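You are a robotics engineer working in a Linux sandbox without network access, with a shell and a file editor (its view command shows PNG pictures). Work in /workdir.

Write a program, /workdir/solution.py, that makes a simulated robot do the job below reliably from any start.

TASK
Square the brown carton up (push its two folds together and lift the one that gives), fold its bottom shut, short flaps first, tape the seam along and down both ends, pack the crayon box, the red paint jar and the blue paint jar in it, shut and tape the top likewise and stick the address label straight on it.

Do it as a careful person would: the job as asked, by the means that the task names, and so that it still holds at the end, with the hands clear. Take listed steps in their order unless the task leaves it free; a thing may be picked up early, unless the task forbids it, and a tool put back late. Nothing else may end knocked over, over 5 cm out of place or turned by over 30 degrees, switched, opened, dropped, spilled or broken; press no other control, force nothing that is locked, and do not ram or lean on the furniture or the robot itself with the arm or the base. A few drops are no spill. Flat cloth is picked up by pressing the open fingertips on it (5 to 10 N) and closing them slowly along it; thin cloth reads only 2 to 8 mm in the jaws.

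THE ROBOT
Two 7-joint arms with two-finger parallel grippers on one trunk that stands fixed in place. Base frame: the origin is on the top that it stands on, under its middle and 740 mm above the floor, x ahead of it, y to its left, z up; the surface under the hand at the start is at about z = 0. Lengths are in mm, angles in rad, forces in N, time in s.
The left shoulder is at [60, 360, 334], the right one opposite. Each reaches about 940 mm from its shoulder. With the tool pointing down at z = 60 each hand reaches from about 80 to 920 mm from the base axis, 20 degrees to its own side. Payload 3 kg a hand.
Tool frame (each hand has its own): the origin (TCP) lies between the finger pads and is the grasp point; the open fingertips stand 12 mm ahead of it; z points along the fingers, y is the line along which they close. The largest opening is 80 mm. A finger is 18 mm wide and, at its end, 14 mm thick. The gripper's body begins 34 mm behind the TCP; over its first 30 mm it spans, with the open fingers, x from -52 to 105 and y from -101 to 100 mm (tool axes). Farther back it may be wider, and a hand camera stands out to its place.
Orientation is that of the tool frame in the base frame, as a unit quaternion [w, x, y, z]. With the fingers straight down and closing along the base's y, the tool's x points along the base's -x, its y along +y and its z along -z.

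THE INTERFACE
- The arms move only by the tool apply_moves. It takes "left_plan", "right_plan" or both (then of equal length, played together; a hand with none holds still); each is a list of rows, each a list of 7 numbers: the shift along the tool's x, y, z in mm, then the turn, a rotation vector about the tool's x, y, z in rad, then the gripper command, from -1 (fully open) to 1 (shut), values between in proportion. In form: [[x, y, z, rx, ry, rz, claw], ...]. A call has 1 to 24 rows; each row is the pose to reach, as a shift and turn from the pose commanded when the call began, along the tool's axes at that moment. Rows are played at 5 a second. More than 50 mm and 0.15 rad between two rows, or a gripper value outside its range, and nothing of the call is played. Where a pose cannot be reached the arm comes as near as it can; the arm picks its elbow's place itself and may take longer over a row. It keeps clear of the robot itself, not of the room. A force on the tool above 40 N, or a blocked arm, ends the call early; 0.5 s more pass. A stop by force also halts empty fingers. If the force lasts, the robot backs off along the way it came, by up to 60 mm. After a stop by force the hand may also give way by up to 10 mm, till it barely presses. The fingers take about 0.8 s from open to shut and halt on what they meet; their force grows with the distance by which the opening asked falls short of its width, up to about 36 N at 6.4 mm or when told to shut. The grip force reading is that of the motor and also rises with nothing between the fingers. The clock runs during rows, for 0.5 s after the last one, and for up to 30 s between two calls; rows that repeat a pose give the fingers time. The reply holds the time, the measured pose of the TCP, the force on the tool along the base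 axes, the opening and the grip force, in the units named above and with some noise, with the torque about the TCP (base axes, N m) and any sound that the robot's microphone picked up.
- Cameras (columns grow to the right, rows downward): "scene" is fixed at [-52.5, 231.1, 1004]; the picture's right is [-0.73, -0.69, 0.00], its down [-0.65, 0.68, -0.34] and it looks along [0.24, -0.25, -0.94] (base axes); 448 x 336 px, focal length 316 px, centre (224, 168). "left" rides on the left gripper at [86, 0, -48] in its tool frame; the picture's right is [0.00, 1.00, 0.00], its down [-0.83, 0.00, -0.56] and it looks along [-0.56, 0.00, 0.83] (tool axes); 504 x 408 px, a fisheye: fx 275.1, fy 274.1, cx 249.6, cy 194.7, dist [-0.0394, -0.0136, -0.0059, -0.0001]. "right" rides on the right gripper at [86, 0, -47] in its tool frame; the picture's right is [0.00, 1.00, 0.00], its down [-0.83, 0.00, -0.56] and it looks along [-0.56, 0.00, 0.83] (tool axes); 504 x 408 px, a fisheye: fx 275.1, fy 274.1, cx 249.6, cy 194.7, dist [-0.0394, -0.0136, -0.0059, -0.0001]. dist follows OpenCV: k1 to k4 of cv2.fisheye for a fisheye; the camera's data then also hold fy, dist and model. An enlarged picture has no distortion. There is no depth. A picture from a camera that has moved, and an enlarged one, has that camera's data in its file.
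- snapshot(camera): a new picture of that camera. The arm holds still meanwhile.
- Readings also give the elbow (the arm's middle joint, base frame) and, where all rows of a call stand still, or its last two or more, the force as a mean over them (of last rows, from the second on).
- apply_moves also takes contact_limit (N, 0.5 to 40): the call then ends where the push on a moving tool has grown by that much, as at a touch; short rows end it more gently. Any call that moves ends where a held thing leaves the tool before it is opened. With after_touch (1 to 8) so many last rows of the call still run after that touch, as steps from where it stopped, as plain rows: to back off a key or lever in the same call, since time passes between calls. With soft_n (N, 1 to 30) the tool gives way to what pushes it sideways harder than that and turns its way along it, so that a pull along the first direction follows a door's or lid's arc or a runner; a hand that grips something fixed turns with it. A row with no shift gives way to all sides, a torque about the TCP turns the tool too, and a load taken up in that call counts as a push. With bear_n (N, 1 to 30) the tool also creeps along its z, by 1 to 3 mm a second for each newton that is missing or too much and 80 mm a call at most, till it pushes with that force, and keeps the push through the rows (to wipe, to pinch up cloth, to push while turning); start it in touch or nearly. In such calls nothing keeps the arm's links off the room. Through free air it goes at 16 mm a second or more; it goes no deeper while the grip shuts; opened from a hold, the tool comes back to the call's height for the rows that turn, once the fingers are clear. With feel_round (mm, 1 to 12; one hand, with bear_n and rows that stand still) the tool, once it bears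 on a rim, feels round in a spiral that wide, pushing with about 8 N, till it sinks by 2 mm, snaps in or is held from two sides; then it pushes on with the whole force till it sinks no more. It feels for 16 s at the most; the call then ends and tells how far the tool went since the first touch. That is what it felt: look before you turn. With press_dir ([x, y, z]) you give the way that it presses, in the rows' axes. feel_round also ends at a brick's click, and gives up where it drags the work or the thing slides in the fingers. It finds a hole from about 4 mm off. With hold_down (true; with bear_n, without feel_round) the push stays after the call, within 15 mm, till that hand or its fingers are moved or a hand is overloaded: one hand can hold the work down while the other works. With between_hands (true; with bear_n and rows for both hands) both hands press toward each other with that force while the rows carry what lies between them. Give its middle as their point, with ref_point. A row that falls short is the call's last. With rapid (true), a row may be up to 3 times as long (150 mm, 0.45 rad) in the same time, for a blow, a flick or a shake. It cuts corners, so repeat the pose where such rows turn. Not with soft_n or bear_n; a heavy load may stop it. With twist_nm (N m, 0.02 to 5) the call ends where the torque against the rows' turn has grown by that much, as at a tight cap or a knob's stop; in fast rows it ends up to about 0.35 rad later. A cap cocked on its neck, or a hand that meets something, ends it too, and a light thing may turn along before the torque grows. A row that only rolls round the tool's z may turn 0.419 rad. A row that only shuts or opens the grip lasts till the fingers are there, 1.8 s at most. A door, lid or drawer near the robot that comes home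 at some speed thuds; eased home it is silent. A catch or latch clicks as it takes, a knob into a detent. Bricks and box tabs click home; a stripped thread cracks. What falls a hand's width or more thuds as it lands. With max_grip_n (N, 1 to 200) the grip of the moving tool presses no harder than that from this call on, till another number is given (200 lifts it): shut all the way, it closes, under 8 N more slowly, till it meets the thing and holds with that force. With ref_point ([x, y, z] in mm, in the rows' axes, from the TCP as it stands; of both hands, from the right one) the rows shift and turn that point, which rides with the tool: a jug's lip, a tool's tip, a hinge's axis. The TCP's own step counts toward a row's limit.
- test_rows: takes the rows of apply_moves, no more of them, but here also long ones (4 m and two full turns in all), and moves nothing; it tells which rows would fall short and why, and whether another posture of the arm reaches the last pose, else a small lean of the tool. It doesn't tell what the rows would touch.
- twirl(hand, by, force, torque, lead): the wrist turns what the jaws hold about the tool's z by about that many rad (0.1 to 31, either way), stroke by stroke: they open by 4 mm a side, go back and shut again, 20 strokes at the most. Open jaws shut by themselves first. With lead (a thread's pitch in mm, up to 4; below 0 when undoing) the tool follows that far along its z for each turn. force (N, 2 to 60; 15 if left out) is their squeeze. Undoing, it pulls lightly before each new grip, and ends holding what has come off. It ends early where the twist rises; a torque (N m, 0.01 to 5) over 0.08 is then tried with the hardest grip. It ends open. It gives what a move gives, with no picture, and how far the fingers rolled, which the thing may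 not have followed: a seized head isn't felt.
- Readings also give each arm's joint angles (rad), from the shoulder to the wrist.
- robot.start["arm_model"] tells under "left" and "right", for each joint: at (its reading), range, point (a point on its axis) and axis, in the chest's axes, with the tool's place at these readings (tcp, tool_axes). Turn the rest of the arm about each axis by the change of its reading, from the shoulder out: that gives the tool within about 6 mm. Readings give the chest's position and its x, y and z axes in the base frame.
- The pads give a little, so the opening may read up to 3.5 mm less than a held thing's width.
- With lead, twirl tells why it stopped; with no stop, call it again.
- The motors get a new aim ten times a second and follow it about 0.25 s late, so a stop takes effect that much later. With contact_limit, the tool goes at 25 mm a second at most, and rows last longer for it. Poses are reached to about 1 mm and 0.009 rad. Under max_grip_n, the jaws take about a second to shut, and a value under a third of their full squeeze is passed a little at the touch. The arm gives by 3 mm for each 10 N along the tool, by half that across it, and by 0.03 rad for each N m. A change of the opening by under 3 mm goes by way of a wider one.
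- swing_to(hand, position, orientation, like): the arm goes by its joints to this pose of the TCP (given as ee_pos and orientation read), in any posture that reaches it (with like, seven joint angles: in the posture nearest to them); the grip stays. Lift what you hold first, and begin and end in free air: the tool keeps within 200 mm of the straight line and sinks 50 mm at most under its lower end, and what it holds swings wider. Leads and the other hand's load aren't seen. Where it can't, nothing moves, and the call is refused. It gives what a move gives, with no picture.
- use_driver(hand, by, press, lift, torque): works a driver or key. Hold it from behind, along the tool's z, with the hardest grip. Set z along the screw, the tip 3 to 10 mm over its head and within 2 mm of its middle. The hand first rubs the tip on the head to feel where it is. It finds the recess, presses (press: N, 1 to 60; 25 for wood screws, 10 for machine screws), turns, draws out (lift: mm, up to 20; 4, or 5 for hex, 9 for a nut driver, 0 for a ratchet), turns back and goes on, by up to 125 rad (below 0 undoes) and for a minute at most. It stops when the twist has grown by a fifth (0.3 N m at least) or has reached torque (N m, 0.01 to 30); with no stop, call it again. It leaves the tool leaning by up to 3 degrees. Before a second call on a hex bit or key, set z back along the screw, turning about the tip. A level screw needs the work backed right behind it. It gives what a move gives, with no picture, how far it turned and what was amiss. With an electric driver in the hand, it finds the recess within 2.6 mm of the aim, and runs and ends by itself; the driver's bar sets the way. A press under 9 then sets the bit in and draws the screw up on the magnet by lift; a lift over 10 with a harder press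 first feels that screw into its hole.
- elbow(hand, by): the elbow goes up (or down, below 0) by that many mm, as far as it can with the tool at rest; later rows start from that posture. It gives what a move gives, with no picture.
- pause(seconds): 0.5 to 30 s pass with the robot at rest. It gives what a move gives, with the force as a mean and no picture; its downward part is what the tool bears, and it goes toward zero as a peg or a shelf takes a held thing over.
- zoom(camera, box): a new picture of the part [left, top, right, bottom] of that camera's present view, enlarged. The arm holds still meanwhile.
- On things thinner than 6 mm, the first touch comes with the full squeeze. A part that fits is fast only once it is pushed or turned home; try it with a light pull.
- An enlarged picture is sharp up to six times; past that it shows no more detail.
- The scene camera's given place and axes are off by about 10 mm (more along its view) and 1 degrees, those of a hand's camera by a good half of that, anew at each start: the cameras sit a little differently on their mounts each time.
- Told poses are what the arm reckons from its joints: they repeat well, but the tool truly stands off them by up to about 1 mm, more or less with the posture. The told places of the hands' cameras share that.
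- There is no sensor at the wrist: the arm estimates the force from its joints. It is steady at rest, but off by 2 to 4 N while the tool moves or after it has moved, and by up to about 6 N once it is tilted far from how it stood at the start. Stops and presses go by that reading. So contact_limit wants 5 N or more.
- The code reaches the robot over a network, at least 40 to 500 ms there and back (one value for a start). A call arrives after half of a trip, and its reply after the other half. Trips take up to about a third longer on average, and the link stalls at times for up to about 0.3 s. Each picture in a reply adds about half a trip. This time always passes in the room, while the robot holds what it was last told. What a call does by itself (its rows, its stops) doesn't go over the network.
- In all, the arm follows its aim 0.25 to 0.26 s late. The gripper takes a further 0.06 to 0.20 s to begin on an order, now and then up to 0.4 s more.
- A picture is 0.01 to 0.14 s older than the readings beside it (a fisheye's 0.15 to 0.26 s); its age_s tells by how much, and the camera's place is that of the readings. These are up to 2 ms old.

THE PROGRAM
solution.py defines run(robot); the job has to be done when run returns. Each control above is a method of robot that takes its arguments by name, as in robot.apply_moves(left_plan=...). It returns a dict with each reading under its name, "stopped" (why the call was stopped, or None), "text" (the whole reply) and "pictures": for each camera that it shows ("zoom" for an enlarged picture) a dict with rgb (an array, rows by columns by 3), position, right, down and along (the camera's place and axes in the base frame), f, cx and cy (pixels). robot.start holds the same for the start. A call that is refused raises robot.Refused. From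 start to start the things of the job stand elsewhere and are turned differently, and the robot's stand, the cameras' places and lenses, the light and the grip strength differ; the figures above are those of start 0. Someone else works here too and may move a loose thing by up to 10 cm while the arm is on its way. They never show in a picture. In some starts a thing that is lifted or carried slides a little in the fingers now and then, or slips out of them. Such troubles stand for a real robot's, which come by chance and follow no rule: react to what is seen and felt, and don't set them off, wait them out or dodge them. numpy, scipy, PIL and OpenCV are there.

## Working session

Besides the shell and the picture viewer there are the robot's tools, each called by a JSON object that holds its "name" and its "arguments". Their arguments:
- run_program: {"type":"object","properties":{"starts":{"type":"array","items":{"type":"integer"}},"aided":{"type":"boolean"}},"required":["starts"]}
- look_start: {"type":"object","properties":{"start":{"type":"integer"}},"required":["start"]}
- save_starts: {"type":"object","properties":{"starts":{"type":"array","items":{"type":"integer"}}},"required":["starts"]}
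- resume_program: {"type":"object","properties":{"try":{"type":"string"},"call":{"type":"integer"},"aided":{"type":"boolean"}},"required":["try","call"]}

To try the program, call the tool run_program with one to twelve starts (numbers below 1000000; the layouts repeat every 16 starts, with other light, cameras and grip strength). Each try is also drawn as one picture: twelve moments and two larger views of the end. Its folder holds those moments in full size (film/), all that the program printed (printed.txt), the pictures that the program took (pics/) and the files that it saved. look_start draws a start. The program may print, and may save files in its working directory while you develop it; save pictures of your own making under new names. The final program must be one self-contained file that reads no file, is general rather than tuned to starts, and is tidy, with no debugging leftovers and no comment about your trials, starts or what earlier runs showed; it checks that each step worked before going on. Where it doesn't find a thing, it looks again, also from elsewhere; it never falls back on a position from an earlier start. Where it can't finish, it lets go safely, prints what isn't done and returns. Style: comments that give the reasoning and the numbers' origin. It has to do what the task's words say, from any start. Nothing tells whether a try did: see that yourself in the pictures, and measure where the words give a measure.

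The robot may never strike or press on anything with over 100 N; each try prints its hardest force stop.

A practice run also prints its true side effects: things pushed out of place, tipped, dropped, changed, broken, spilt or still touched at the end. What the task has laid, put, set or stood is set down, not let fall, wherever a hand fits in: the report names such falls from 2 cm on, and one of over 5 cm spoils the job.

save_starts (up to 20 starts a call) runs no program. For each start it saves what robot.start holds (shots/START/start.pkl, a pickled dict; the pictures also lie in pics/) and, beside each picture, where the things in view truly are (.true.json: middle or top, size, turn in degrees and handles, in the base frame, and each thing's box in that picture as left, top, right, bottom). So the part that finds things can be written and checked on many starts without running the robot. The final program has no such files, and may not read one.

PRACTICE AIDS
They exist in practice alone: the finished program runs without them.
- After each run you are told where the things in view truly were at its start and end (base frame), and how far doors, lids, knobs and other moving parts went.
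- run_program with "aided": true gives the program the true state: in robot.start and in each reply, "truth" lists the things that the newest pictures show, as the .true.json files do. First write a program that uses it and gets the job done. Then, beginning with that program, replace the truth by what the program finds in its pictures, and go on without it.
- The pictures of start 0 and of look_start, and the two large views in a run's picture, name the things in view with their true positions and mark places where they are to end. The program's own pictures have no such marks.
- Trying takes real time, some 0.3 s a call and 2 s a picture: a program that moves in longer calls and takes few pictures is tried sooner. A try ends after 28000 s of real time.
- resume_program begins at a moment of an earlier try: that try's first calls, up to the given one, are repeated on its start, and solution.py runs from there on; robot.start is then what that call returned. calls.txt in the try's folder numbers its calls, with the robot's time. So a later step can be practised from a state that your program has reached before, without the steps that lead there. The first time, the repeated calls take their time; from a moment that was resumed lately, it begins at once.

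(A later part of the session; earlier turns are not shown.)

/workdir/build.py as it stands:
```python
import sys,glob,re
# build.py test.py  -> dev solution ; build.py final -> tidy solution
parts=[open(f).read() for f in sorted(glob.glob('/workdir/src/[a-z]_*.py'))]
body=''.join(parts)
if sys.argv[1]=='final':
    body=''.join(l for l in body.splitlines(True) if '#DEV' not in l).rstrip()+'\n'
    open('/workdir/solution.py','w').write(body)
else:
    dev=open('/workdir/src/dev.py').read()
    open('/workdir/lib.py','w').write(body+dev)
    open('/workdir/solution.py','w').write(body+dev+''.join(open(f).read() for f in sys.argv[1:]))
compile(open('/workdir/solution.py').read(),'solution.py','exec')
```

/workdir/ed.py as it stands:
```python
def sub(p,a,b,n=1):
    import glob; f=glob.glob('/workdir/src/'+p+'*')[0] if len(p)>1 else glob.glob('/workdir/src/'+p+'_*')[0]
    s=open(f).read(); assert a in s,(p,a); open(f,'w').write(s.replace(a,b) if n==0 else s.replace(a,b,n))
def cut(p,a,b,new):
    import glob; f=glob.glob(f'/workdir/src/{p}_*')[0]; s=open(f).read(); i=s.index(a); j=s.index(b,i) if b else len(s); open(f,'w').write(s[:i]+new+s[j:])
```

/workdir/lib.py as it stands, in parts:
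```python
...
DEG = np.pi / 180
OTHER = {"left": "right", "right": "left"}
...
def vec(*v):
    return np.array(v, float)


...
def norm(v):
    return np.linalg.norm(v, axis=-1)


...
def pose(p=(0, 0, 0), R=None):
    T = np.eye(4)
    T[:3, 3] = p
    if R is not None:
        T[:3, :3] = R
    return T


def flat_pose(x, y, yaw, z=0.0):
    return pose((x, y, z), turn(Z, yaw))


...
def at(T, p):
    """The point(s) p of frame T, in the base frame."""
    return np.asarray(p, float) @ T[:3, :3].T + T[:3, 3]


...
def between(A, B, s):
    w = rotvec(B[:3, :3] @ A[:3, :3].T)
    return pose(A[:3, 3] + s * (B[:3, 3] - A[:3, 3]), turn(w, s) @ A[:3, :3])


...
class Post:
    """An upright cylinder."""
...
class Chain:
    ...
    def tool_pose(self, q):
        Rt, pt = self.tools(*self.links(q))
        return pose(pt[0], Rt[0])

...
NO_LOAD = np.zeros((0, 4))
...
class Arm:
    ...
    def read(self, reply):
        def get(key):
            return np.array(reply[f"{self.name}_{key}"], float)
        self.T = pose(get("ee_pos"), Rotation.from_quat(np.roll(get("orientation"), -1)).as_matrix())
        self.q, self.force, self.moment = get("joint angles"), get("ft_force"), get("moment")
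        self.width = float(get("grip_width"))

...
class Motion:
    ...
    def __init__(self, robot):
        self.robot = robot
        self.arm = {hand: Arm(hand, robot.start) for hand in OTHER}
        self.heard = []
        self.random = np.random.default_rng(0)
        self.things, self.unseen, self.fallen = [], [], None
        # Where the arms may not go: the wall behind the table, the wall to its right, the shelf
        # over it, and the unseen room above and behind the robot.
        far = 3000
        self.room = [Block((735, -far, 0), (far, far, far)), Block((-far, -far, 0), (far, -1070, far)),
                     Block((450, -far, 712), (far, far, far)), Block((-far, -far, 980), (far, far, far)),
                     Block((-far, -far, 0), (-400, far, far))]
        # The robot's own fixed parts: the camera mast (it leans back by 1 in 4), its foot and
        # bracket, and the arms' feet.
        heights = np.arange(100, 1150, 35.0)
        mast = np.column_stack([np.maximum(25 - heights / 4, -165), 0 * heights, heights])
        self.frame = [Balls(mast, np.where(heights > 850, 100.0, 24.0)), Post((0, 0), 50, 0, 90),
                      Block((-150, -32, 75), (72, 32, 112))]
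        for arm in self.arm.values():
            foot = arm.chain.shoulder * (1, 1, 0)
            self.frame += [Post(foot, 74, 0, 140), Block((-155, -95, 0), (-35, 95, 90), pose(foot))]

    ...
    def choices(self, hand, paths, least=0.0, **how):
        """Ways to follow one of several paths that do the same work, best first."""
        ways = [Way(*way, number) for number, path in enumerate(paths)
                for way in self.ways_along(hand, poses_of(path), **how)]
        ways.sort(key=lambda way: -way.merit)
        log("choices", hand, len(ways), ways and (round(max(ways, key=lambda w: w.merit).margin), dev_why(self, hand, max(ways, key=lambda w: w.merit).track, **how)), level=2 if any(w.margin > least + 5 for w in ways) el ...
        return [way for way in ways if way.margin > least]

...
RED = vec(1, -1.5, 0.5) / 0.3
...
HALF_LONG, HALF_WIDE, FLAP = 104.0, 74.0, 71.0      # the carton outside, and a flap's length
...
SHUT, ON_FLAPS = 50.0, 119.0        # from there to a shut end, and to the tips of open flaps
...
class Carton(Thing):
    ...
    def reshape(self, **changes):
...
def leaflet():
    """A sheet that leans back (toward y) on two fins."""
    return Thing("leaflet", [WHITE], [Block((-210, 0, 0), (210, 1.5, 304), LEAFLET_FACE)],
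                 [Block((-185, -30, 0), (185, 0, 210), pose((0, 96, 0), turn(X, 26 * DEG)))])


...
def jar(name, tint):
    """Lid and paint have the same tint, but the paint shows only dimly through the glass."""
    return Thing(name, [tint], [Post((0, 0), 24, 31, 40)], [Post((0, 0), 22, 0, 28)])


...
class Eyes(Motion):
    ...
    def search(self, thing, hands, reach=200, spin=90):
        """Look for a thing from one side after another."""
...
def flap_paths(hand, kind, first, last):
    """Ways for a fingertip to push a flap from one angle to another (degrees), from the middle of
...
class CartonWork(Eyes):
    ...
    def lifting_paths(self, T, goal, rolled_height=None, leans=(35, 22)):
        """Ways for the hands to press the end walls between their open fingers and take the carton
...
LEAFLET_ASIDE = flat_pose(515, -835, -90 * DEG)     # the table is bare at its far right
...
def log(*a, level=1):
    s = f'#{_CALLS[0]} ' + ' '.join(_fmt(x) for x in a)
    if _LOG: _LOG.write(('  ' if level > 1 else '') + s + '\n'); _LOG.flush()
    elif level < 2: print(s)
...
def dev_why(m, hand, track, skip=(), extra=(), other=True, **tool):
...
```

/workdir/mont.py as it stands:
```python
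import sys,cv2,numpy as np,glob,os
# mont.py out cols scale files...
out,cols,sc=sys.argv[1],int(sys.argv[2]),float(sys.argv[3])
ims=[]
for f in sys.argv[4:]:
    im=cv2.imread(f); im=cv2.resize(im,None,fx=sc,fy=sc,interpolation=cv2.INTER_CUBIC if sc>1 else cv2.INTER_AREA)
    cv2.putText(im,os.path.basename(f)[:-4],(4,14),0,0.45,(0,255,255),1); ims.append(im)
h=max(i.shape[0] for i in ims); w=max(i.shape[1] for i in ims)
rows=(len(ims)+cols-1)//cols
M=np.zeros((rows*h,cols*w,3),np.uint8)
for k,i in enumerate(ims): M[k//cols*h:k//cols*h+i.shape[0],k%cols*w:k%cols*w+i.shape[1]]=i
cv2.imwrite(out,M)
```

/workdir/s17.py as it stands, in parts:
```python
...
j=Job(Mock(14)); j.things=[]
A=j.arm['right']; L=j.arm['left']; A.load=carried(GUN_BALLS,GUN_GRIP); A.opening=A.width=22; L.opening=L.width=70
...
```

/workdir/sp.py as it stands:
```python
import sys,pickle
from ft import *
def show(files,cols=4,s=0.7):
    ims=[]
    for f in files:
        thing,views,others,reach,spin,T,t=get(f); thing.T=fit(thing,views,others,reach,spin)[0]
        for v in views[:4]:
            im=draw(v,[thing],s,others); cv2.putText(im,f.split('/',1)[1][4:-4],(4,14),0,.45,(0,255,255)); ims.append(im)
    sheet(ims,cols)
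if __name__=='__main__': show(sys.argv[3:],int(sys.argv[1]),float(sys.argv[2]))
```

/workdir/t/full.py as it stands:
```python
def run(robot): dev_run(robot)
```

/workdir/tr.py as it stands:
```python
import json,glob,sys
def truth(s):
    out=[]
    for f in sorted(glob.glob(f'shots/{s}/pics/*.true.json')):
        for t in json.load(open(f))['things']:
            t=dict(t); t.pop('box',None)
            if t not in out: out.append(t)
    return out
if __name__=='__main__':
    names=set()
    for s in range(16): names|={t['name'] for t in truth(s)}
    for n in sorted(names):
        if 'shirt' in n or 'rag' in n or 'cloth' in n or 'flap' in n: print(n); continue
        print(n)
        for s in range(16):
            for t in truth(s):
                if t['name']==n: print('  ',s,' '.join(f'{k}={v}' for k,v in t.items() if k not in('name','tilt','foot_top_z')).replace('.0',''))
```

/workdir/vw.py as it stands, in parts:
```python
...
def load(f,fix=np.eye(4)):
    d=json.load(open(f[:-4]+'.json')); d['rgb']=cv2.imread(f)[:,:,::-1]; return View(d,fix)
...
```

```bash
cd /workdir && python3 lg.py 055_start3 2 72 90 | cut -c1-170; python3 lg.py 055_start26 1 | grep "s6 place"; ls runs/055_start3/film; grep -h "#8[6-9] rows right\|#9[01] rows right" runs/055_start14/log.txt | cut -c1-170
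```

```text
== runs/055_start3
72 s rows left t 178.3 [476.9 -21.3 50.8] err [-0.25 -0.04 -0.54] 0.01 F [1.50 -0.40 2.10] w 60.0 q [0.18 0.60 0.54 2.28 0.46 0.10 -1.40] None
73 s rows right t 179.4 [483.0 -418.4 165.3] err [0.04 -0.61 -0.38] 0.01 F [1.40 1.20 -2.00] w 60.0 q [-0.05 -0.05 -0.10 2.63 0.10 0.58 1.32] None
73 s choices left 103 (23 frame0@(3, 5)/24)
73 s choices right 167 (11 table@(3, 38)/24)
74 s swing right [504.5 -487.3 74.7] q [-0.61 0.29 0.29 2.53 -0.23 0.31 0.18] off 0.02 None
75 s swing right [555.0 -505.6 57.5] q [-1.22 0.64 0.71 2.43 -0.60 0.05 -0.93] off 0.01 None
76 s swing right [587.1 -404.6 111.8] q [-1.46 0.94 1.02 2.44 -0.91 0.00 -1.91] off 0.03 None
77 s swing right [465.3 -335.8 97.4] q [-1.93 1.44 1.00 2.72 -0.63 0.26 -2.22] off 0.05 None
78 s swing right [480.3 -364.2 90.0] q [-2.02 1.58 0.94 2.70 -0.56 0.18 -2.60] off 0.05 None
79 s swing left [467.0 3.30 57.4] q [0.60 0.47 0.15 2.30 0.83 0.23 -1.68] off 0.04 None
80 s swing left [460.1 -17.9 120.8] q [1.05 0.33 -0.26 2.31 1.26 0.36 -2.00] off 0.05 None
81 s swing left [451.4 -6.70 74.0] q [1.37 0.49 -0.55 2.29 1.67 0.40 -2.33] off 0.05 None
82 s swing left [475.0 -36.3 97.6] q [1.94 0.87 -1.06 2.25 2.44 0.54 -2.88] off 0.02 None
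84 s walls 71
84 s spot carton 16 sup 0.92 [477.2 -202.5] 89.9 moved 7.91 ERR [0.01 -1.31] 1.06 z 2.00
85 s rows left t 207.5 [475.1 -82.3 96.9] err [-0.04 0.47 0.41] 0.00 F [-0.40 1.00 2.10] w 60.0 q [1.90 0.90 -0.97 2.10 2.22 0.37 -2.69] None
85 s rows right t 207.5 [474.6 -336.5 85.7] err [-0.49 0.27 0.23] 0.00 F [0.50 0.70 -0.40] w 60.0 q [-2.03 1.67 0.87 2.72 -0.56 0.16 -2.63] None
86 s rows left t 208.7 [475.6 -94.6 96.8] err [0.47 1.67 0.31] 0.00 F [-0.90 2.20 1.50] w 60.0 q [1.89 0.91 -0.95 2.07 2.20 0.35 -2.66] None
86 s rows right t 208.7 [475.0 -324.7 85.4] err [-0.10 -1.43 -0.07] 0.00 F [1.30 -2.40 -1.00] w 60.0 q [-2.00 1.68 0.86 2.72 -0.57 0.12 -2.62] None
87 s rows left t 209.5 [475.2 -95.4 96.9] err [0.07 2.37 0.48] 0.00 F [-1.00 5.70 1.30] w 60.0 q [1.89 0.91 -0.95 2.07 2.19 0.35 -2.65] None
87 s rows right t 209.5 [475.1 -324.6 85.2] err [0.00 -2.83 -0.35] 0.00 F [2.10 -6.30 -0.40] w 60.2 q [-2.00 1.68 0.85 2.72 -0.57 0.11 -2.62] None
87 s squeeze 1.50 5.83
88 s rows left t 214.8 [461.1 -32.8 154.7] err [1.42 -2.86 0.53] 0.08 F [2.80 -0.10 0.90] w 60.0 q [1.29 0.56 -0.84 2.15 1.56 1.42 -1.50] row 23 (right hand): the force o
88 s rows right t 214.8 [519.6 -258.1 170.6] err [6.48 -8.50 16.6] 0.11 F [-0.30 -1.10 6.50] w 60.7 q [-1.15 0.83 1.20 2.14 -0.04 1.20 -1.43] row 23 (right hand): the for
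89 s rows left t 215.9 [460.7 -30.0 154.3] err [-14.8 61.5 -22.0] 1.48 F [2.00 0.90 1.20] w 60.0 q [1.27 0.57 -0.83 2.14 1.55 1.45 -1.47] row 3 (right hand): the force on
89 s rows right t 215.9 [521.4 -254.7 171.2] err [43.0 61.3 1.40] 1.45 F [-0.20 -2.20 8.50] w 59.5 q [-1.11 0.84 1.18 2.09 -0.03 1.25 -1.39] row 3 (right hand): the force
89 s FAILED a move was stopped (row 3 (right hand): the force on the tool passed its limit at 56 N (the readings are from after the stop) stand_bottom_up > bring_to_tapin
90 s rows right t 217.9 [520.3 -255.1 268.5] err [-1.10 -0.40 -2.70] 0.01 F [-2.10 0.00 -2.00] w 60.0 q [-1.24 0.73 1.36 2.06 0.09 1.42 -1.34] None
247 s6 place [420.0 -212.0] 114.0 -8.99
247 s6 place [450.0 -212.0] 114.0 -5.97
247 s6 place [420.0 -242.0] 114.0 -9.87
247 s6 place [450.0 -242.0] 114.0 -5.97
247 s6 place [420.0 -272.0] 114.0 -9.35
247 s6 place [450.0 -272.0] 114.0 -5.97
247 s6 place [420.0 -302.0] 114.0 6
00_0s.png
01_21s.png
02_39s.png
03_67s.png
04_90s.png
05_117s.png
06_143s.png
07_189s.png
08_233s.png
09_260s.png
10_325s.png
11_376s.png
  #86 rows right t 218.9 [467.6 -327.1 85.1] err [0.47 -3.97 -0.37] 0.01 F [0.10 -7.40 3.10] w 60.2 q [-2.05 1.71 0.79 2.73 -0.81 0.09 -2.46] None
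  #87 rows right t 224.2 [515.9 -254.6 153.8] err [2.42 -3.55 -0.17] 0.01 F [2.00 -7.50 0.10] w 59.9 q [-1.12 0.98 1.20 2.07 -0.14 1.29 -1.29] None
  #88 rows right t 225.5 [515.4 -255.0 121.1] err [1.92 -3.95 0.13] 0.01 F [-0.20 -7.40 0.70] w 59.9 q [-1.08 1.01 1.13 2.06 -0.17 1.25 -1.31] None
  #89 rows right t 227.2 [524.8 -299.8 120.7] err [-0.65 -0.72 -0.27] 0.00 F [-0.30 2.50 0.90] w 59.9 q [-1.11 1.01 1.10 2.00 -0.19 1.33 -1.36] None
  #91 rows right t 229.6 [525.6 -299.7 121.1] err [0.15 -0.62 0.13] 0.00 F [-1.00 2.20 0.60] w 79.8 q [-1.11 1.01 1.10 2.00 -0.19 1.34 -1.36] None
```

```bash
cd /workdir && ls runs/055_start3/pics | sed -n 1,60p | tr '\n' ' '; python3 lg.py 055_start3 2 89 97 | cut -c1-150; python3 mont.py v/m.png 2 0.8 runs/055_start3/film/07_189s.png runs/055_start3/film/08_233s.png
```

```text
000_left.json 000_left.png 000_right.json 000_right.png 000_scene.json 000_scene.png 005_right.json 005_right.png 010_right.json 010_right.png 014_right.json 014_right.png 017_right.json 017_right.png 021_left.json 021_left.png 028_left.json 028_left.png 033_left.json 033_left.png 037_left.json 037_left.png 044_right.json 044_right.png 052_right.json 052_right.png 058_left.json 058_left.png 067_left.json 067_left.png 074_left.json 074_left.png 075_right.json 075_right.png 104_left.json 104_left.png 105_right.json 105_right.png 141_left.json 141_left.png 142_right.json 142_right.png 149_left.json 149_left.png 163_right.json 163_right.png == runs/055_start3
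89 s rows left t 215.9 [460.7 -30.0 154.3] err [-14.8 61.5 -22.0] 1.48 F [2.00 0.90 1.20] w 60.0 q [1.27 0.57 -0.83 2.14 1.55 1.45 -1.47] row 3 (right
89 s rows right t 215.9 [521.4 -254.7 171.2] err [43.0 61.3 1.40] 1.45 F [-0.20 -2.20 8.50] w 59.5 q [-1.11 0.84 1.18 2.09 -0.03 1.25 -1.39] row 3 (ri
89 s FAILED a move was stopped (row 3 (right hand): the force on the tool passed its limit at 56 N (the readings are from after the stop) stand_bottom
90 s rows right t 217.9 [520.3 -255.1 268.5] err [-1.10 -0.40 -2.70] 0.01 F [-2.10 0.00 -2.00] w 60.0 q [-1.24 0.73 1.36 2.06 0.09 1.42 -1.34] None
91 s rows left t 219.9 [460.2 -31.0 253.9] err [-0.50 -1.00 -0.40] 0.00 F [0.40 2.30 0.50] w 60.0 q [1.37 0.32 -0.93 2.16 1.38 1.39 -1.29] None
91 s choices left 121 (27 frame0@(3, 5)/24)
91 s choices right 157 (5 table@(1, 38)/24)
91 s place [465.0 -145.0] 104.0 5.36
91 s choices left 117 (18 frame0@(3, 5)/24)
91 s choices right 154 (5 table@(0, 38)/24)
91 s place [477.0 -145.0] 104.0 5.36
91 s choices left 114 (26 frame0@(3, 5)/24)
91 s choices right 156 (5 table@(3, 38)/24)
91 s place [477.0 -160.0] 104.0 5.36
91 s choices left 119 (19 frame0@(3, 5)/24)
91 s choices right 157 (-2 room0@(23, 16)/24)
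91 s place [490.0 -155.0] 104.0 -1.80
91 s choices left 114 (27 frame0@(3, 5)/24)
91 s choices right 157 (-2 room0@(23, 16)/24)
91 s place [490.0 -175.0] 104.0 -1.80
91 s choices left 116 (27 frame0@(3, 5)/24)
91 s choices right 156 (5 table@(0, 38)/24)
92 s swing right [516.5 -314.7 215.8] q [-1.68 1.03 1.40 2.45 0.28 0.84 -2.20] off 0.02 None
93 s swing right [475.3 -373.3 205.2] q [-2.12 1.32 1.41 2.84 0.45 0.26 -3.06] off 0.07 None
94 s swing right [475.1 -373.0 85.2] q [-1.98 1.45 1.06 2.69 0.31 0.25 -3.25] off 0.11 None
95 s swing left [481.0 -72.3 181.4] q [1.51 0.46 -0.89 2.18 1.66 0.97 -1.85] off 0.07 None
96 s swing left [482.4 -82.2 157.9] q [1.63 0.55 -0.93 2.17 1.81 0.83 -2.09] off 0.72 stopped (left hand): the force on the tool passed its limit at 4
96 s choices left 114 (20 frame0@(3, 5)/24)
96 s choices right 154 (5 table@(2, 38)/24)
97 s swing right [474.9 -372.6 85.1] q [-1.98 1.46 1.05 2.70 0.27 0.24 -3.21] off 0.04 None
```

View /workdir/v/m.png

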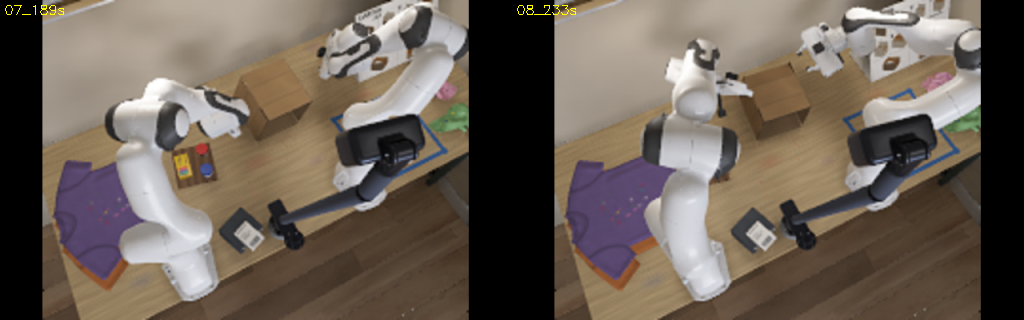

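```bash
cd /workdir && for s in 3 14 16 17 20 22 25 26 29 31; do python3 lg.py 055_start$s 1 | awk '$3=="walls"||$3=="squeeze"{printf "%s:%s %s | ", $2, $4,$5} END{print ""}'; done; for s in 14 16 20 22; do n=$(grep -m1 squeeze runs/055_start$s/log.txt | cut -d' ' -f1 | tr -d '#'); grep -h -e "#$n rows" -e "#$((n+1)) rows"  runs/055_start$s/log.txt | cut -c1-105; done; python3 sp.py 2 1 runs/055_start3/spot84*.pkl
```

```text
s3:71  | s3:1.50 5.83 | s3:71  | s3:71  | s3:71  | s3:68  | 
s3:71  | s3:0 8.06 | s3:0 8.94 | s4:86  | s6:0 7.56 | s6:0 10.1 | s6:0 9.80 | s6:0 10.4 | s12:0 10.9 | s12:0 10.6 | 
s3:80  | s3:0 7.32 | s3:0 9.51 | s4:86  | s6:0 7.19 | s6:0 9.23 | s6:0 10.3 | s6:0 8.32 | s12:0 12.0 | s12:0 9.49 | 
s3:74  | s3:0 8.37 | s3:0 9.59 | s4:86  | s6:0 6.78 | s6:0 10.0 | s6:0 8.34 | s6:0 8.40 | 
s3:77  | s3:0 9.26 | s3:0 9.10 | s4:86  | 
s3:80  | s3:0 7.85 | s3:0 11.0 | s4:86  | 
s3:80  | s3:0 7.15 | s3:0 6.96 | s4:86  | s6:0 8.26 | s6:0 9.46 | s6:0 8.55 | s6:0 5.37 | s12:0 10.3 | s12:0 9.98 | 
s3:80  | s3:0 8.39 | s3:0 9.87 | s4:86  | s6:0 9.60 | s6:0 9.79 | s6:0 9.95 | s6:0 12.5 | 
s3:83  | s3:0 8.76 | s3:0 10.5 | s4:86  | 
s3:77  | s3:0 8.29 | s3:0 9.77 | s4:86  | 
  #86 rows left t 218.9 [477.3 -93.0 96.6] err [0.84 3.33 0.11] 0.01 F [-2.20 7.30 -1.30] w 60.2 q [1.84 
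  #86 rows right t 218.9 [467.6 -327.1 85.1] err [0.47 -3.97 -0.37] 0.01 F [0.10 -7.40 3.10] w 60.2 q [-2
  #87 rows left t 224.2 [459.6 -25.1 153.9] err [0.27 3.38 -0.27] 0.01 F [-3.30 7.80 -4.70] w 59.9 q [1.2
  #87 rows right t 224.2 [515.9 -254.6 153.8] err [2.42 -3.55 -0.17] 0.01 F [2.00 -7.50 0.10] w 59.9 q [-
  #86 rows left t 220.9 [476.2 -75.8 97.3] err [0.73 4.20 -0.57] 0.01 F [-0.40 6.70 1.40] w 60.1 q [1.88 
  #86 rows right t 220.9 [469.6 -311.5 91.3] err [0.24 -3.20 -0.06] 0.01 F [-2.00 -7.70 -1.50] w 59.8 q [
  #87 rows left t 226.3 [459.3 -24.5 153.6] err [-0.03 3.98 -0.57] 0.01 F [0.80 6.30 3.40] w 60.1 q [1.26
  #87 rows right t 226.3 [515.0 -254.4 154.1] err [1.52 -3.35 0.13] 0.00 F [3.40 -12.5 -2.40] w 59.8 q [-
  #87 rows left t 219.6 [472.5 -72.5 98.1] err [1.35 4.63 0.43] 0.01 F [0.00 10.1 0.10] w 60.3 q [1.89 0.
  #87 rows right t 219.6 [465.4 -308.1 89.9] err [0.25 -3.06 0.27] 0.01 F [1.40 -9.70 -0.70] w 59.9 q [-1
  #88 rows left t 225.0 [459.4 -24.2 153.9] err [0.07 4.28 -0.27] 0.00 F [-2.80 9.90 -1.70] w 59.9 q [1.2
  #88 rows right t 225.0 [515.3 -254.4 154.1] err [1.82 -3.35 0.13] 0.00 F [2.20 -8.90 0.60] w 60.3 q [-1
  #86 rows left t 214.7 [472.5 -84.3 98.2] err [0.87 3.97 0.33] 0.01 F [-1.40 7.00 2.30] w 60.1 q [1.88 0
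  #86 rows right t 214.7 [473.2 -320.4 91.9] err [0.44 -3.76 0.54] 0.00 F [-2.20 -7.20 0.70] w 60.1 q [-1
  #87 rows left t 219.9 [460.6 -24.7 154.1] err [1.27 3.78 -0.07] 0.00 F [-3.20 10.4 0.40] w 60.1 q [1.24
  #87 rows right t 219.9 [515.6 -254.6 154.0] err [2.12 -3.55 0.03] 0.01 F [1.60 -9.50 -2.00] w 60.1 q [-
```

View /workdir/v/m.png

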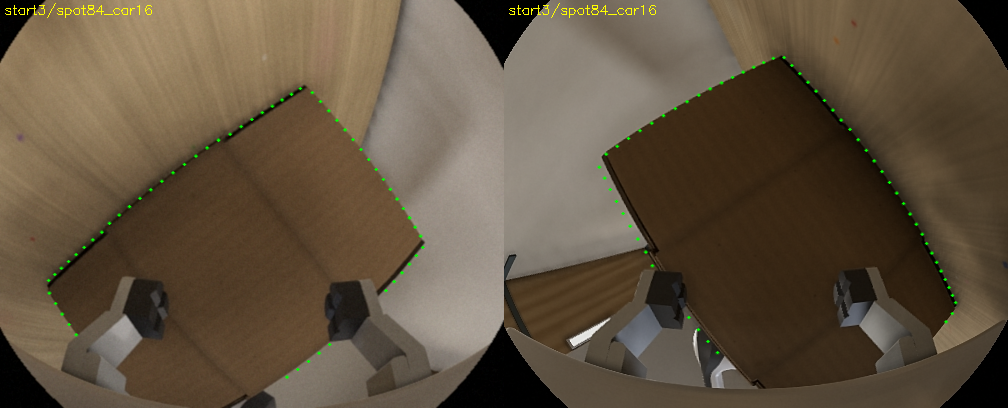

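```bash
cd /workdir && grep -n "rest(\|130" src_054/g_carton.py; cat > wa2.py <<'E'
import pickle,glob,re,sys,lib
for d in sorted(sum((glob.glob(f'runs/{r}_*') for r in sys.argv[1:]),[])):
    L=open(d+'/log.txt').read()
    m=re.search(r'#(\d+) span[^\n]*\n(?:(?!span)[\s\S])*?#(\d+) spot carton',L[L.rfind('span')-8:]) if 'span' in L else None
    if not m: continue
    f=glob.glob(f'{d}/spot{m[2]}_car*.pkl')
    if not f: continue
    t=pickle.load(open(f[0],'rb'))[-1]
    n=int(m[1])+1
    F=re.findall(rf'#{n} rows (?:left|right) t (\S+) (\[.*?\]) err (\[.*?\]) \S+ F (\[.*?\])',L)
    print(d[5:],t and {k[:5]:round(v) for k,v in t.get('now',{}).items() if 'wall' in k},[f[2:] for f in F])
E
python3 wa2.py 054 055 | cut -c1-190
```

```text
144:        stopped = lead((28, 6), (40, 6), (60, 3), (80, 2), (110, 2), (130, 2))
145:        self.rest(20)
146:        if stopped or lead((130, 2), (120, 0), (100, -1), (84, -2)):
237:        first, second = rolls(self.best_place(places, Carton(lower=90, short=-130, long=-100).marked, rolls))
263:            self.rest(hold)
054_start16 {'left ': 78, 'back ': 102, 'right': 78} [('[0.71 0.46 -0.17]', '[1.50 4.10 0.70]'), ('[0.14 -0.59 2.51]', '[0.10 -3.50 2.00]')]
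054_start18 {'left ': 72, 'back ': 108, 'right': 72} [('[-0.30 0.55 0.15]', '[1.00 4.70 -0.40]'), ('[0.97 -0.04 2.02]', '[-3.00 -4.40 4.50]')]
054_start20 {'back ': 106, 'left ': 74, 'right': 74} [('[-0.22 0.35 -0.26]', '[-0.70 3.70 -2.40]'), ('[-0.12 -1.06 2.51]', '[2.10 -2.70 4.60]')]
054_start21 {'back ': 102, 'left ': 78, 'right': 78} [('[-0.60 0.49 -0.55]', '[-1.70 3.60 -0.20]'), ('[0.68 -0.63 2.61]', '[-0.10 -4.70 2.50]')]
054_start22 {'back ': 102, 'left ': 78, 'right': 78} [('[-0.29 0.31 0.42]', '[-0.20 3.50 -1.00]'), ('[0.24 -0.84 2.51]', '[0.70 -2.70 3.50]')]
054_start23 {'back ': 107, 'left ': 73, 'right': 73} [('[-0.11 -0.24 0.01]', '[-2.50 1.40 -0.80]'), ('[0.16 -0.34 2.61]', '[-1.90 -3.40 5.80]')]
054_start24 {'back ': 103, 'left ': 77, 'right': 77} [('[-0.23 0.32 -0.19]', '[-0.60 3.20 -2.80]'), ('[0.62 -0.85 2.42]', '[-1.20 -1.60 3.50]')]
054_start25 {'back ': 103, 'left ': 77, 'right': 77} [('[-0.36 0.77 -0.29]', '[0.70 1.30 -0.40]'), ('[0.35 -1.30 2.29]', '[-0.50 -4.90 5.40]')]
054_start26 {'back ': 103, 'left ': 77, 'right': 77} [('[-0.57 0.35 0.24]', '[0.40 5.30 0.30]'), ('[1.03 -0.66 2.61]', '[1.70 -3.50 4.40]')]
054_start28 {'back ': 102, 'left ': 78, 'right': 78} [('[0.22 0.44 -0.08]', '[1.20 1.20 -1.70]'), ('[0.88 -0.50 2.69]', '[-2.30 -3.70 4.40]')]
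054_start29 {'back ': 103, 'left ': 77, 'right': 77} [('[-0.29 0.52 -0.45]', '[0.90 3.40 -1.30]'), ('[0.90 -0.80 2.11]', '[-1.00 -3.50 6.70]')]
055_start14 {'back ': 110, 'left ': 70, 'right': 70} [('[0.43 0.50 -0.17]', '[0.70 3.20 -3.10]'), ('[1.23 -0.51 2.49]', '[-0.60 -0.90 5.10]')]
055_start16 {'left ': 78, 'back ': 102, 'right': 78} [('[0.20 0.99 -0.51]', '[0.20 3.50 0.40]'), ('[-0.02 -1.23 1.80]', '[1.00 -1.90 3.30]')]
055_start17 {'back ': 108, 'right': 72, 'left ': 72} [('[0.10 0.87 -0.30]', '[-0.30 4.00 0.50]'), ('[0.04 -1.05 2.30]', '[0.10 -3.70 8.40]')]
055_start20 {'back ': 103, 'left ': 77, 'right': 77} [('[0.07 0.96 -0.68]', '[0.10 3.50 0.10]'), ('[0.21 -1.32 2.19]', '[2.80 -5.20 3.10]')]
055_start22 {'back ': 102, 'left ': 78, 'right': 78} [('[-0.12 0.26 -0.46]', '[-0.20 4.80 0.90]'), ('[1.19 -1.51 2.09]', '[0.30 -3.20 3.80]')]
055_start25 {'back ': 102, 'left ': 78, 'right': 78} [('[0.34 0.62 0.93]', '[1.20 4.10 1.70]'), ('[0.45 -0.75 2.19]', '[2.70 -4.40 4.70]')]
055_start26 {'back ': 102, 'left ': 78, 'right': 78} [('[0.00 0.60 -0.28]', '[1.70 6.50 -0.30]'), ('[1.01 -1.04 2.29]', '[1.00 -4.30 8.00]')]
055_start29 {'back ': 102, 'left ': 78, 'right': 78} [('[-0.07 0.40 0.51]', '[0.70 4.40 -4.00]'), ('[1.03 -0.51 2.51]', '[-1.40 -2.90 3.50]')]
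055_start3 {'back ': 110, 'left ': 70, 'right': 70} [('[0.41 0.31 -0.16]', '[1.50 1.30 -0.20]'), ('[0.64 -0.89 2.19]', '[-0.40 -3.80 4.40]')]
055_start31 {'back ': 103, 'left ': 77, 'right': 77} [('[-0.27 -0.25 -0.07]', '[0.40 4.00 -0.40]'), ('[0.73 -1.56 2.40]', '[1.40 -4.50 6.50]')]
```

```bash
cd /workdir; grep "#247 " runs/055_start26/log.txt | cut -c1-80 | tr '\n' ';'; echo; grep "#191 " runs/055_start17/log.txt | grep -v tape | cut -c1-80 | tr '\n' ';'; echo; python3 - <<'E'
from tr import truth
for s in range(16):
    t=truth(s)
    print(s,[(x['name'][:5],round(x['centre'][0]),round(x['centre'][1])) for x in t if x['name'] in('goods board','crayon box','paint jar')])
E
```

```text
  #247 TEXT taken;#247 spot carton 30 sup 0.97 [469.4 -152.1] 103.5 moved 2.86 ERR [1.78 0.47] -0.;#247 tape 1 (2.40 2.40 2.40 2.30 2.30 2.30 2.30 2.30);#247 tape 1 (0.30 0.20 0.10 0.00 -0.00 -0.10 -0.20 -0.20 -0.20 -0.30 -0.30 -0.30;#247 tape -1 (2.40 2.30 2.40 2.20 2.20 2.30 2.20 1.60);#247 tape -1 (2.20 2.30 2.40 2.30 2.40 2.40 2.40 2.40 2.40 2.50 2.50 2.50 2.40 2;#247 STEP 6 turn the carton over clock 540.3 real 1019 cpu 92;  #247 choices left 41 (-1 blue paint jar@(21, 43)/24);  #247 choices right 200 (29 joint@(0, 1)/24);  #247 choices left 63 (-9 blue paint jar@(23, 43)/25);  #247 choices right 172 (24 table@(24, 37)/25);#247 place [420.0 -212.0] 114.0 -8.99;  #247 choices left 38 (11 joint@(0, 4)/24);  #247 choices right 202 (11 room0@(23, 16)/24);  #247 choices left 63 (10 blue paint jar@(23, 43)/25);  #247 choices right 175 (-6 room0@(24, 16)/25);#247 place [450.0 -212.0] 114.0 -5.97;  #247 choices left 40 (-1 blue paint jar@(22, 43)/24);  #247 choices right 208 (29 joint@(5, 3)/24);  #247 choices left 73 (-10 blue paint jar@(24, 43)/25);#247 place [420.0 -242.0] 114.0 -9.87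;  #247 choices left 39 (4 blue paint jar@(23, 43)/24);  #247 choices right 203 (11 room0@(23, 16)/24);  #247 choices left 69 (2 blue paint jar@(24, 43)/25);  #247 choices right 164 (-6 room0@(24, 16)/25);#247 place [450.0 -242.0] 114.0 -5.97;  #247 choices left 40 (-1 blue paint jar@(23, 43)/24);  #247 choices right 205 (29 joint@(5, 3)/24);  #247 choices left 84 (-9 blue paint jar@(24, 43)/25);#247 place [420.0 -272.0] 114.0 -9.35;  #247 choices left 39 (5 blue paint jar@(23, 43)/24);  #247 choices right 201 (11 room0@(23, 16)/24);  #247 choices left 74 (7 blue paint jar@(24, 43)/25);  #247 choices right 156 (-6 room0@(24, 16)/25);#247 place [450.0 -272.0] 114.0 -5.97;  #247 choices left 40 (8 blue paint jar@(23, 43)/24);  #247 choices right 201 (27 joint@(5, 3)/24);  #247 choices left 97 (14 blue paint jar@(24, 43)/25);  #247 choices right 127 (23 leaflet@(24, 13)/25);#247 place [420.0 -302.0] 114.0 6;
  #191 TEXT taken;#191 spot carton 30 sup 0.97 [466.6 -146.8] 100.1 moved 2.67 ERR [1.17 -0.59] -0;#191 STEP 6 turn the carton over clock 437.6 real 908 cpu 88;  #191 choices left 29 (9 joint@(0, 4)/24);  #191 choices right 210 (25 joint@(5, 3)/24);  #191 choices left 64 (6 crayon box@(24, 43)/25);  #191 choices right 172 (24 table@(24, 37)/25);#191 place [420.0 -212.0] 114.0 5.52;  #191 choices left 29 (8 joint@(0, 4)/24);  #191 choices right 220 (13 room0@(23, 16)/24);  #191 choices left 64 (12 table@(21, 38)/25);  #191 choices right 176 (-6 room0@(24, 16)/25);#191 place [450.0 -212.0] 114.0 -5.98;  #191 choices left 30 (8 joint@(0, 4)/24);  #191 choices right 217 (25 joint@(5, 3)/24);  #191 choices left 74 (19 crayon box@(24, 43)/25);  #191 choices right 148 (24 table@(22, 37)/25);#191 place [420.0 -242.0] 114.0 6;
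0 [('crayo', 363, 158), ('paint', 389, 252), ('paint', 455, 191), ('goods', 392, 188)]
1 [('crayo', 285, 76), ('paint', 214, 9), ('paint', 189, 96)]
2 [('crayo', 245, 188), ('paint', 343, 194), ('paint', 306, 112), ('goods', 283, 171)]
3 [('crayo', 386, 235), ('paint', 412, 141), ('paint', 324, 160), ('goods', 377, 194)]
4 [('crayo', 325, 256), ('paint', 364, 166), ('paint', 274, 172), ('goods', 322, 214)]
5 [('crayo', 235, 63), ('paint', 257, 159), ('paint', 325, 100), ('goods', 262, 95)]
6 [('crayo', 321, 199), ('paint', 243, 140), ('paint', 228, 229), ('goods', 280, 192)]
7 [('crayo', 348, 145), ('paint', 278, 213), ('paint', 364, 241), ('goods', 335, 184)]
8 [('crayo', 263, 108), ('paint', 173, 70), ('paint', 180, 160), ('goods', 221, 111)]
9 [('crayo', 299, 187), ('paint', 324, 92), ('paint', 236, 112)]
10 [('crayo', 214, 38), ('paint', 300, 84), ('paint', 301, -6)]
11 [('crayo', 376, 143), ('paint', 318, 222), ('paint', 407, 235), ('goods', 369, 184)]
12 [('crayo', 311, -17), ('paint', 264, 69), ('paint', 354, 71), ('goods', 310, 25)]
13 [('crayo', 308, 177), ('paint', 350, 89), ('paint', 260, 92), ('goods', 306, 135)]
14 [('crayo', 337, 247), ('paint', 384, 161), ('paint', 294, 159), ('goods', 338, 205)]
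15 [('crayo', 265, 70), ('paint', 180, 21), ('paint', 176, 111), ('goods', 223, 68)]
```

```bash
cd /workdir && grep -h "#318 rows left\|#362 rows left" runs/055_start17/log.txt | cut -c1-150; grep -h "#380 " runs/055_start26/log.txt | cut -c1-200; grep -h "robot's body" runs/055*/log.txt runs/054*/log.txt| cut -c1-40 | tr '\n' ';'; cat > s19.py <<'E'
from s17 import *
import re
for run,n in (('055_start17',318),('055_start17',362),('055_start26',380)):
    for l in open(f'runs/{run}/log.txt'):
        if f'#{n} rows left' in l:
            q=vec(*re.search(r'q \[(.*?)\]',l)[1].split()); T=L.chain.tool_pose(q); p=at(T,-65*Z)
            print(p.round(),norm((p-A.chain.shoulder)[:2]).round(),T[:3,:3].round(2).tolist())
E
python3 s19.py
```

```text
  #318 rows left t 693.0 [254.2 -301.5 131.1] err [-14.9 -6.83 8.79] 0.00 F [-0.40 1.10 1.40] w 0.00 q [0.92 0.62 0.38 1.86 -0.84 0.45 0.76] None
  #362 rows left t 790.8 [254.4 -301.0 131.1] err [-15.0 -6.18 8.79] 0.00 F [-2.60 2.50 0.80] w 0.00 q [1.29 0.58 -0.01 1.91 -0.43 0.33 0.50] None
#380 TEXT left hand out of reach, approached as far as the arm can: row 6 (row 6: the arm would meet the robot's body; short by 10.0 mm and 0.0 rad)
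  #380 rows left t 813.0 [257.8 -351.7 132.2] err [-15.2 -6.72 9.89] 0.00 F [0.90 0.70 1.90] w 0.00 q [0.96 0.75 0.39 1.65 -0.79 0.55 0.68] None
#380 rows right t 813.0 [590.4 -259.5 121.8] err [14.9 6.02 -0.51] 0.00 F [-0.60 -0.60 0.20] w 0.00 q [0.18 0.40 -0.07 2.09 0.43 0.92 -2.17] the arm fell short
#380 FAILED a move was stopped (the arm fell short) shut_flaps > fold > move_both
#318 TEXT left hand out of reach, approa;#340 TEXT left hand out of reach, approa;#362 TEXT left hand out of reach, approa;#384 TEXT left hand out of reach, approa;#380 TEXT left hand out of reach, approa;#407 TEXT left hand out of reach, approa;#457 TEXT left hand out of reach, approa;#124 TEXT right hand out of reach, appro;#123 TEXT right hand out of reach, appro;#125 TEXT right hand out of reach, appro;[ 239. -285.  196.] 194.0 [[-0.36, 0.9, 0.24], [0.86, 0.42, -0.29], [-0.36, 0.1, -0.93]]
[ 236. -283.  189.] 192.0 [[-0.35, 0.91, 0.23], [0.87, 0.41, -0.29], [-0.35, 0.1, -0.93]]
[ 247. -332.  192.] 189.0 [[-0.35, 0.91, 0.23], [0.87, 0.41, -0.28], [-0.35, 0.1, -0.93]]
```

```bash
cd /workdir && python3 - <<'E'
from ed import *
sub('c','''self.frame += [Post(foot, 74, 0, 140),''','''self.frame += [Post(foot, 92, 0, 240),''')
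sub('c','''bracket, and the arms' feet.''','''bracket, and the arms' feet with the room that the robot keeps round them.''')
E
python3 build.py t/full.py; cat > s19.py <<'E'
from s17 import *
from tr import truth
A.load=NO_LOAD; A.opening=A.width=L.opening=L.width=60
j.leaflet.T=LEAFLET_ASIDE; j.things=[j.leaflet]
for x,y in ((301,-6),(300,84)):
    t=jar('jar',RED); t.T=flat_pose(x,y,0,6); j.things.append(t)
c=j.carton; T0=flat_pose(467,-147,104*DEG)
def mg(h,paths):
    w=j.choices(h,paths,-99,other=False)
    return f'{w[0].margin:.0f}{dev_why(j,h,w[0].track,other=False)[:2]}' if w else '-'
for x,y,a in ((420,-212,114),(435,-212,114),(435,-212,108),(450,-212,108),(460,-212,104),(450,-235,108),(435,-260,112)):
    P=flat_pose(x,y,a*DEG); H=between(T0,P,0.9); out=[]
    for sh,carry in (({'quarters':0,'walls':90,'lower':0},(T0,H,HALF_WIDE)),({'quarters':-1,'lower':90},(H,P,SHUT))):
        c.reshape(**sh); p=j.lifting_paths(*carry); out+=[mg(h,p[h]) for h in OTHER]
    C=P@pose(Z*SHUT)
    for kind,f,l in (('short',14,-152),('long',14,-118),('short',-91,160),('long',-65,94)):
        A.opening=L.opening=0 if kind=='long' else 80
        out+=['|']+[mg(h,[[C@Q for Q in p] for p in flap_paths(h,kind,f,l)]) for h in OTHER]
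    A.opening=L.opening=60
    print(x,y,a,*out,flush=True)
E
python3 s19.py
```

```text
420 -212 114 -1ta 29jo -9ta 19ta | 16ja 29ta | 71jo 46jo | 13ja 32ta | 38fr 50ro
435 -212 114 3ta 24ro -1ta 9ro | 29ta 29ta | 72jo 50jo | 15ja 32ta | 51fr 35ro
435 -212 108 10jo 29jo 5ta 19ta | 29ta 29ta | 70jo 47jo | 32ta 32ta | 60fr 32ro
450 -212 108 11jo 28jo 2ta 19ta | 29ta 29ta | 71jo 52jo | 32ta 32ta | 72fr 17ro
460 -212 104 8jo 29jo 2ta 19ta | 29ta 29ta | 72jo 53jo | 32ta 32ta | 71jo 6ro
450 -235 108 10jo 29jo 12ta 19ta | 29ta 29ta | 75jo 51jo | 32ta 32ta | 60fr 17ro
435 -260 112 0jo 29jo -4ta 18ro | 29ta 29ta | 80jo 48jo | 22ja 32ta | 30fr 34ro
```

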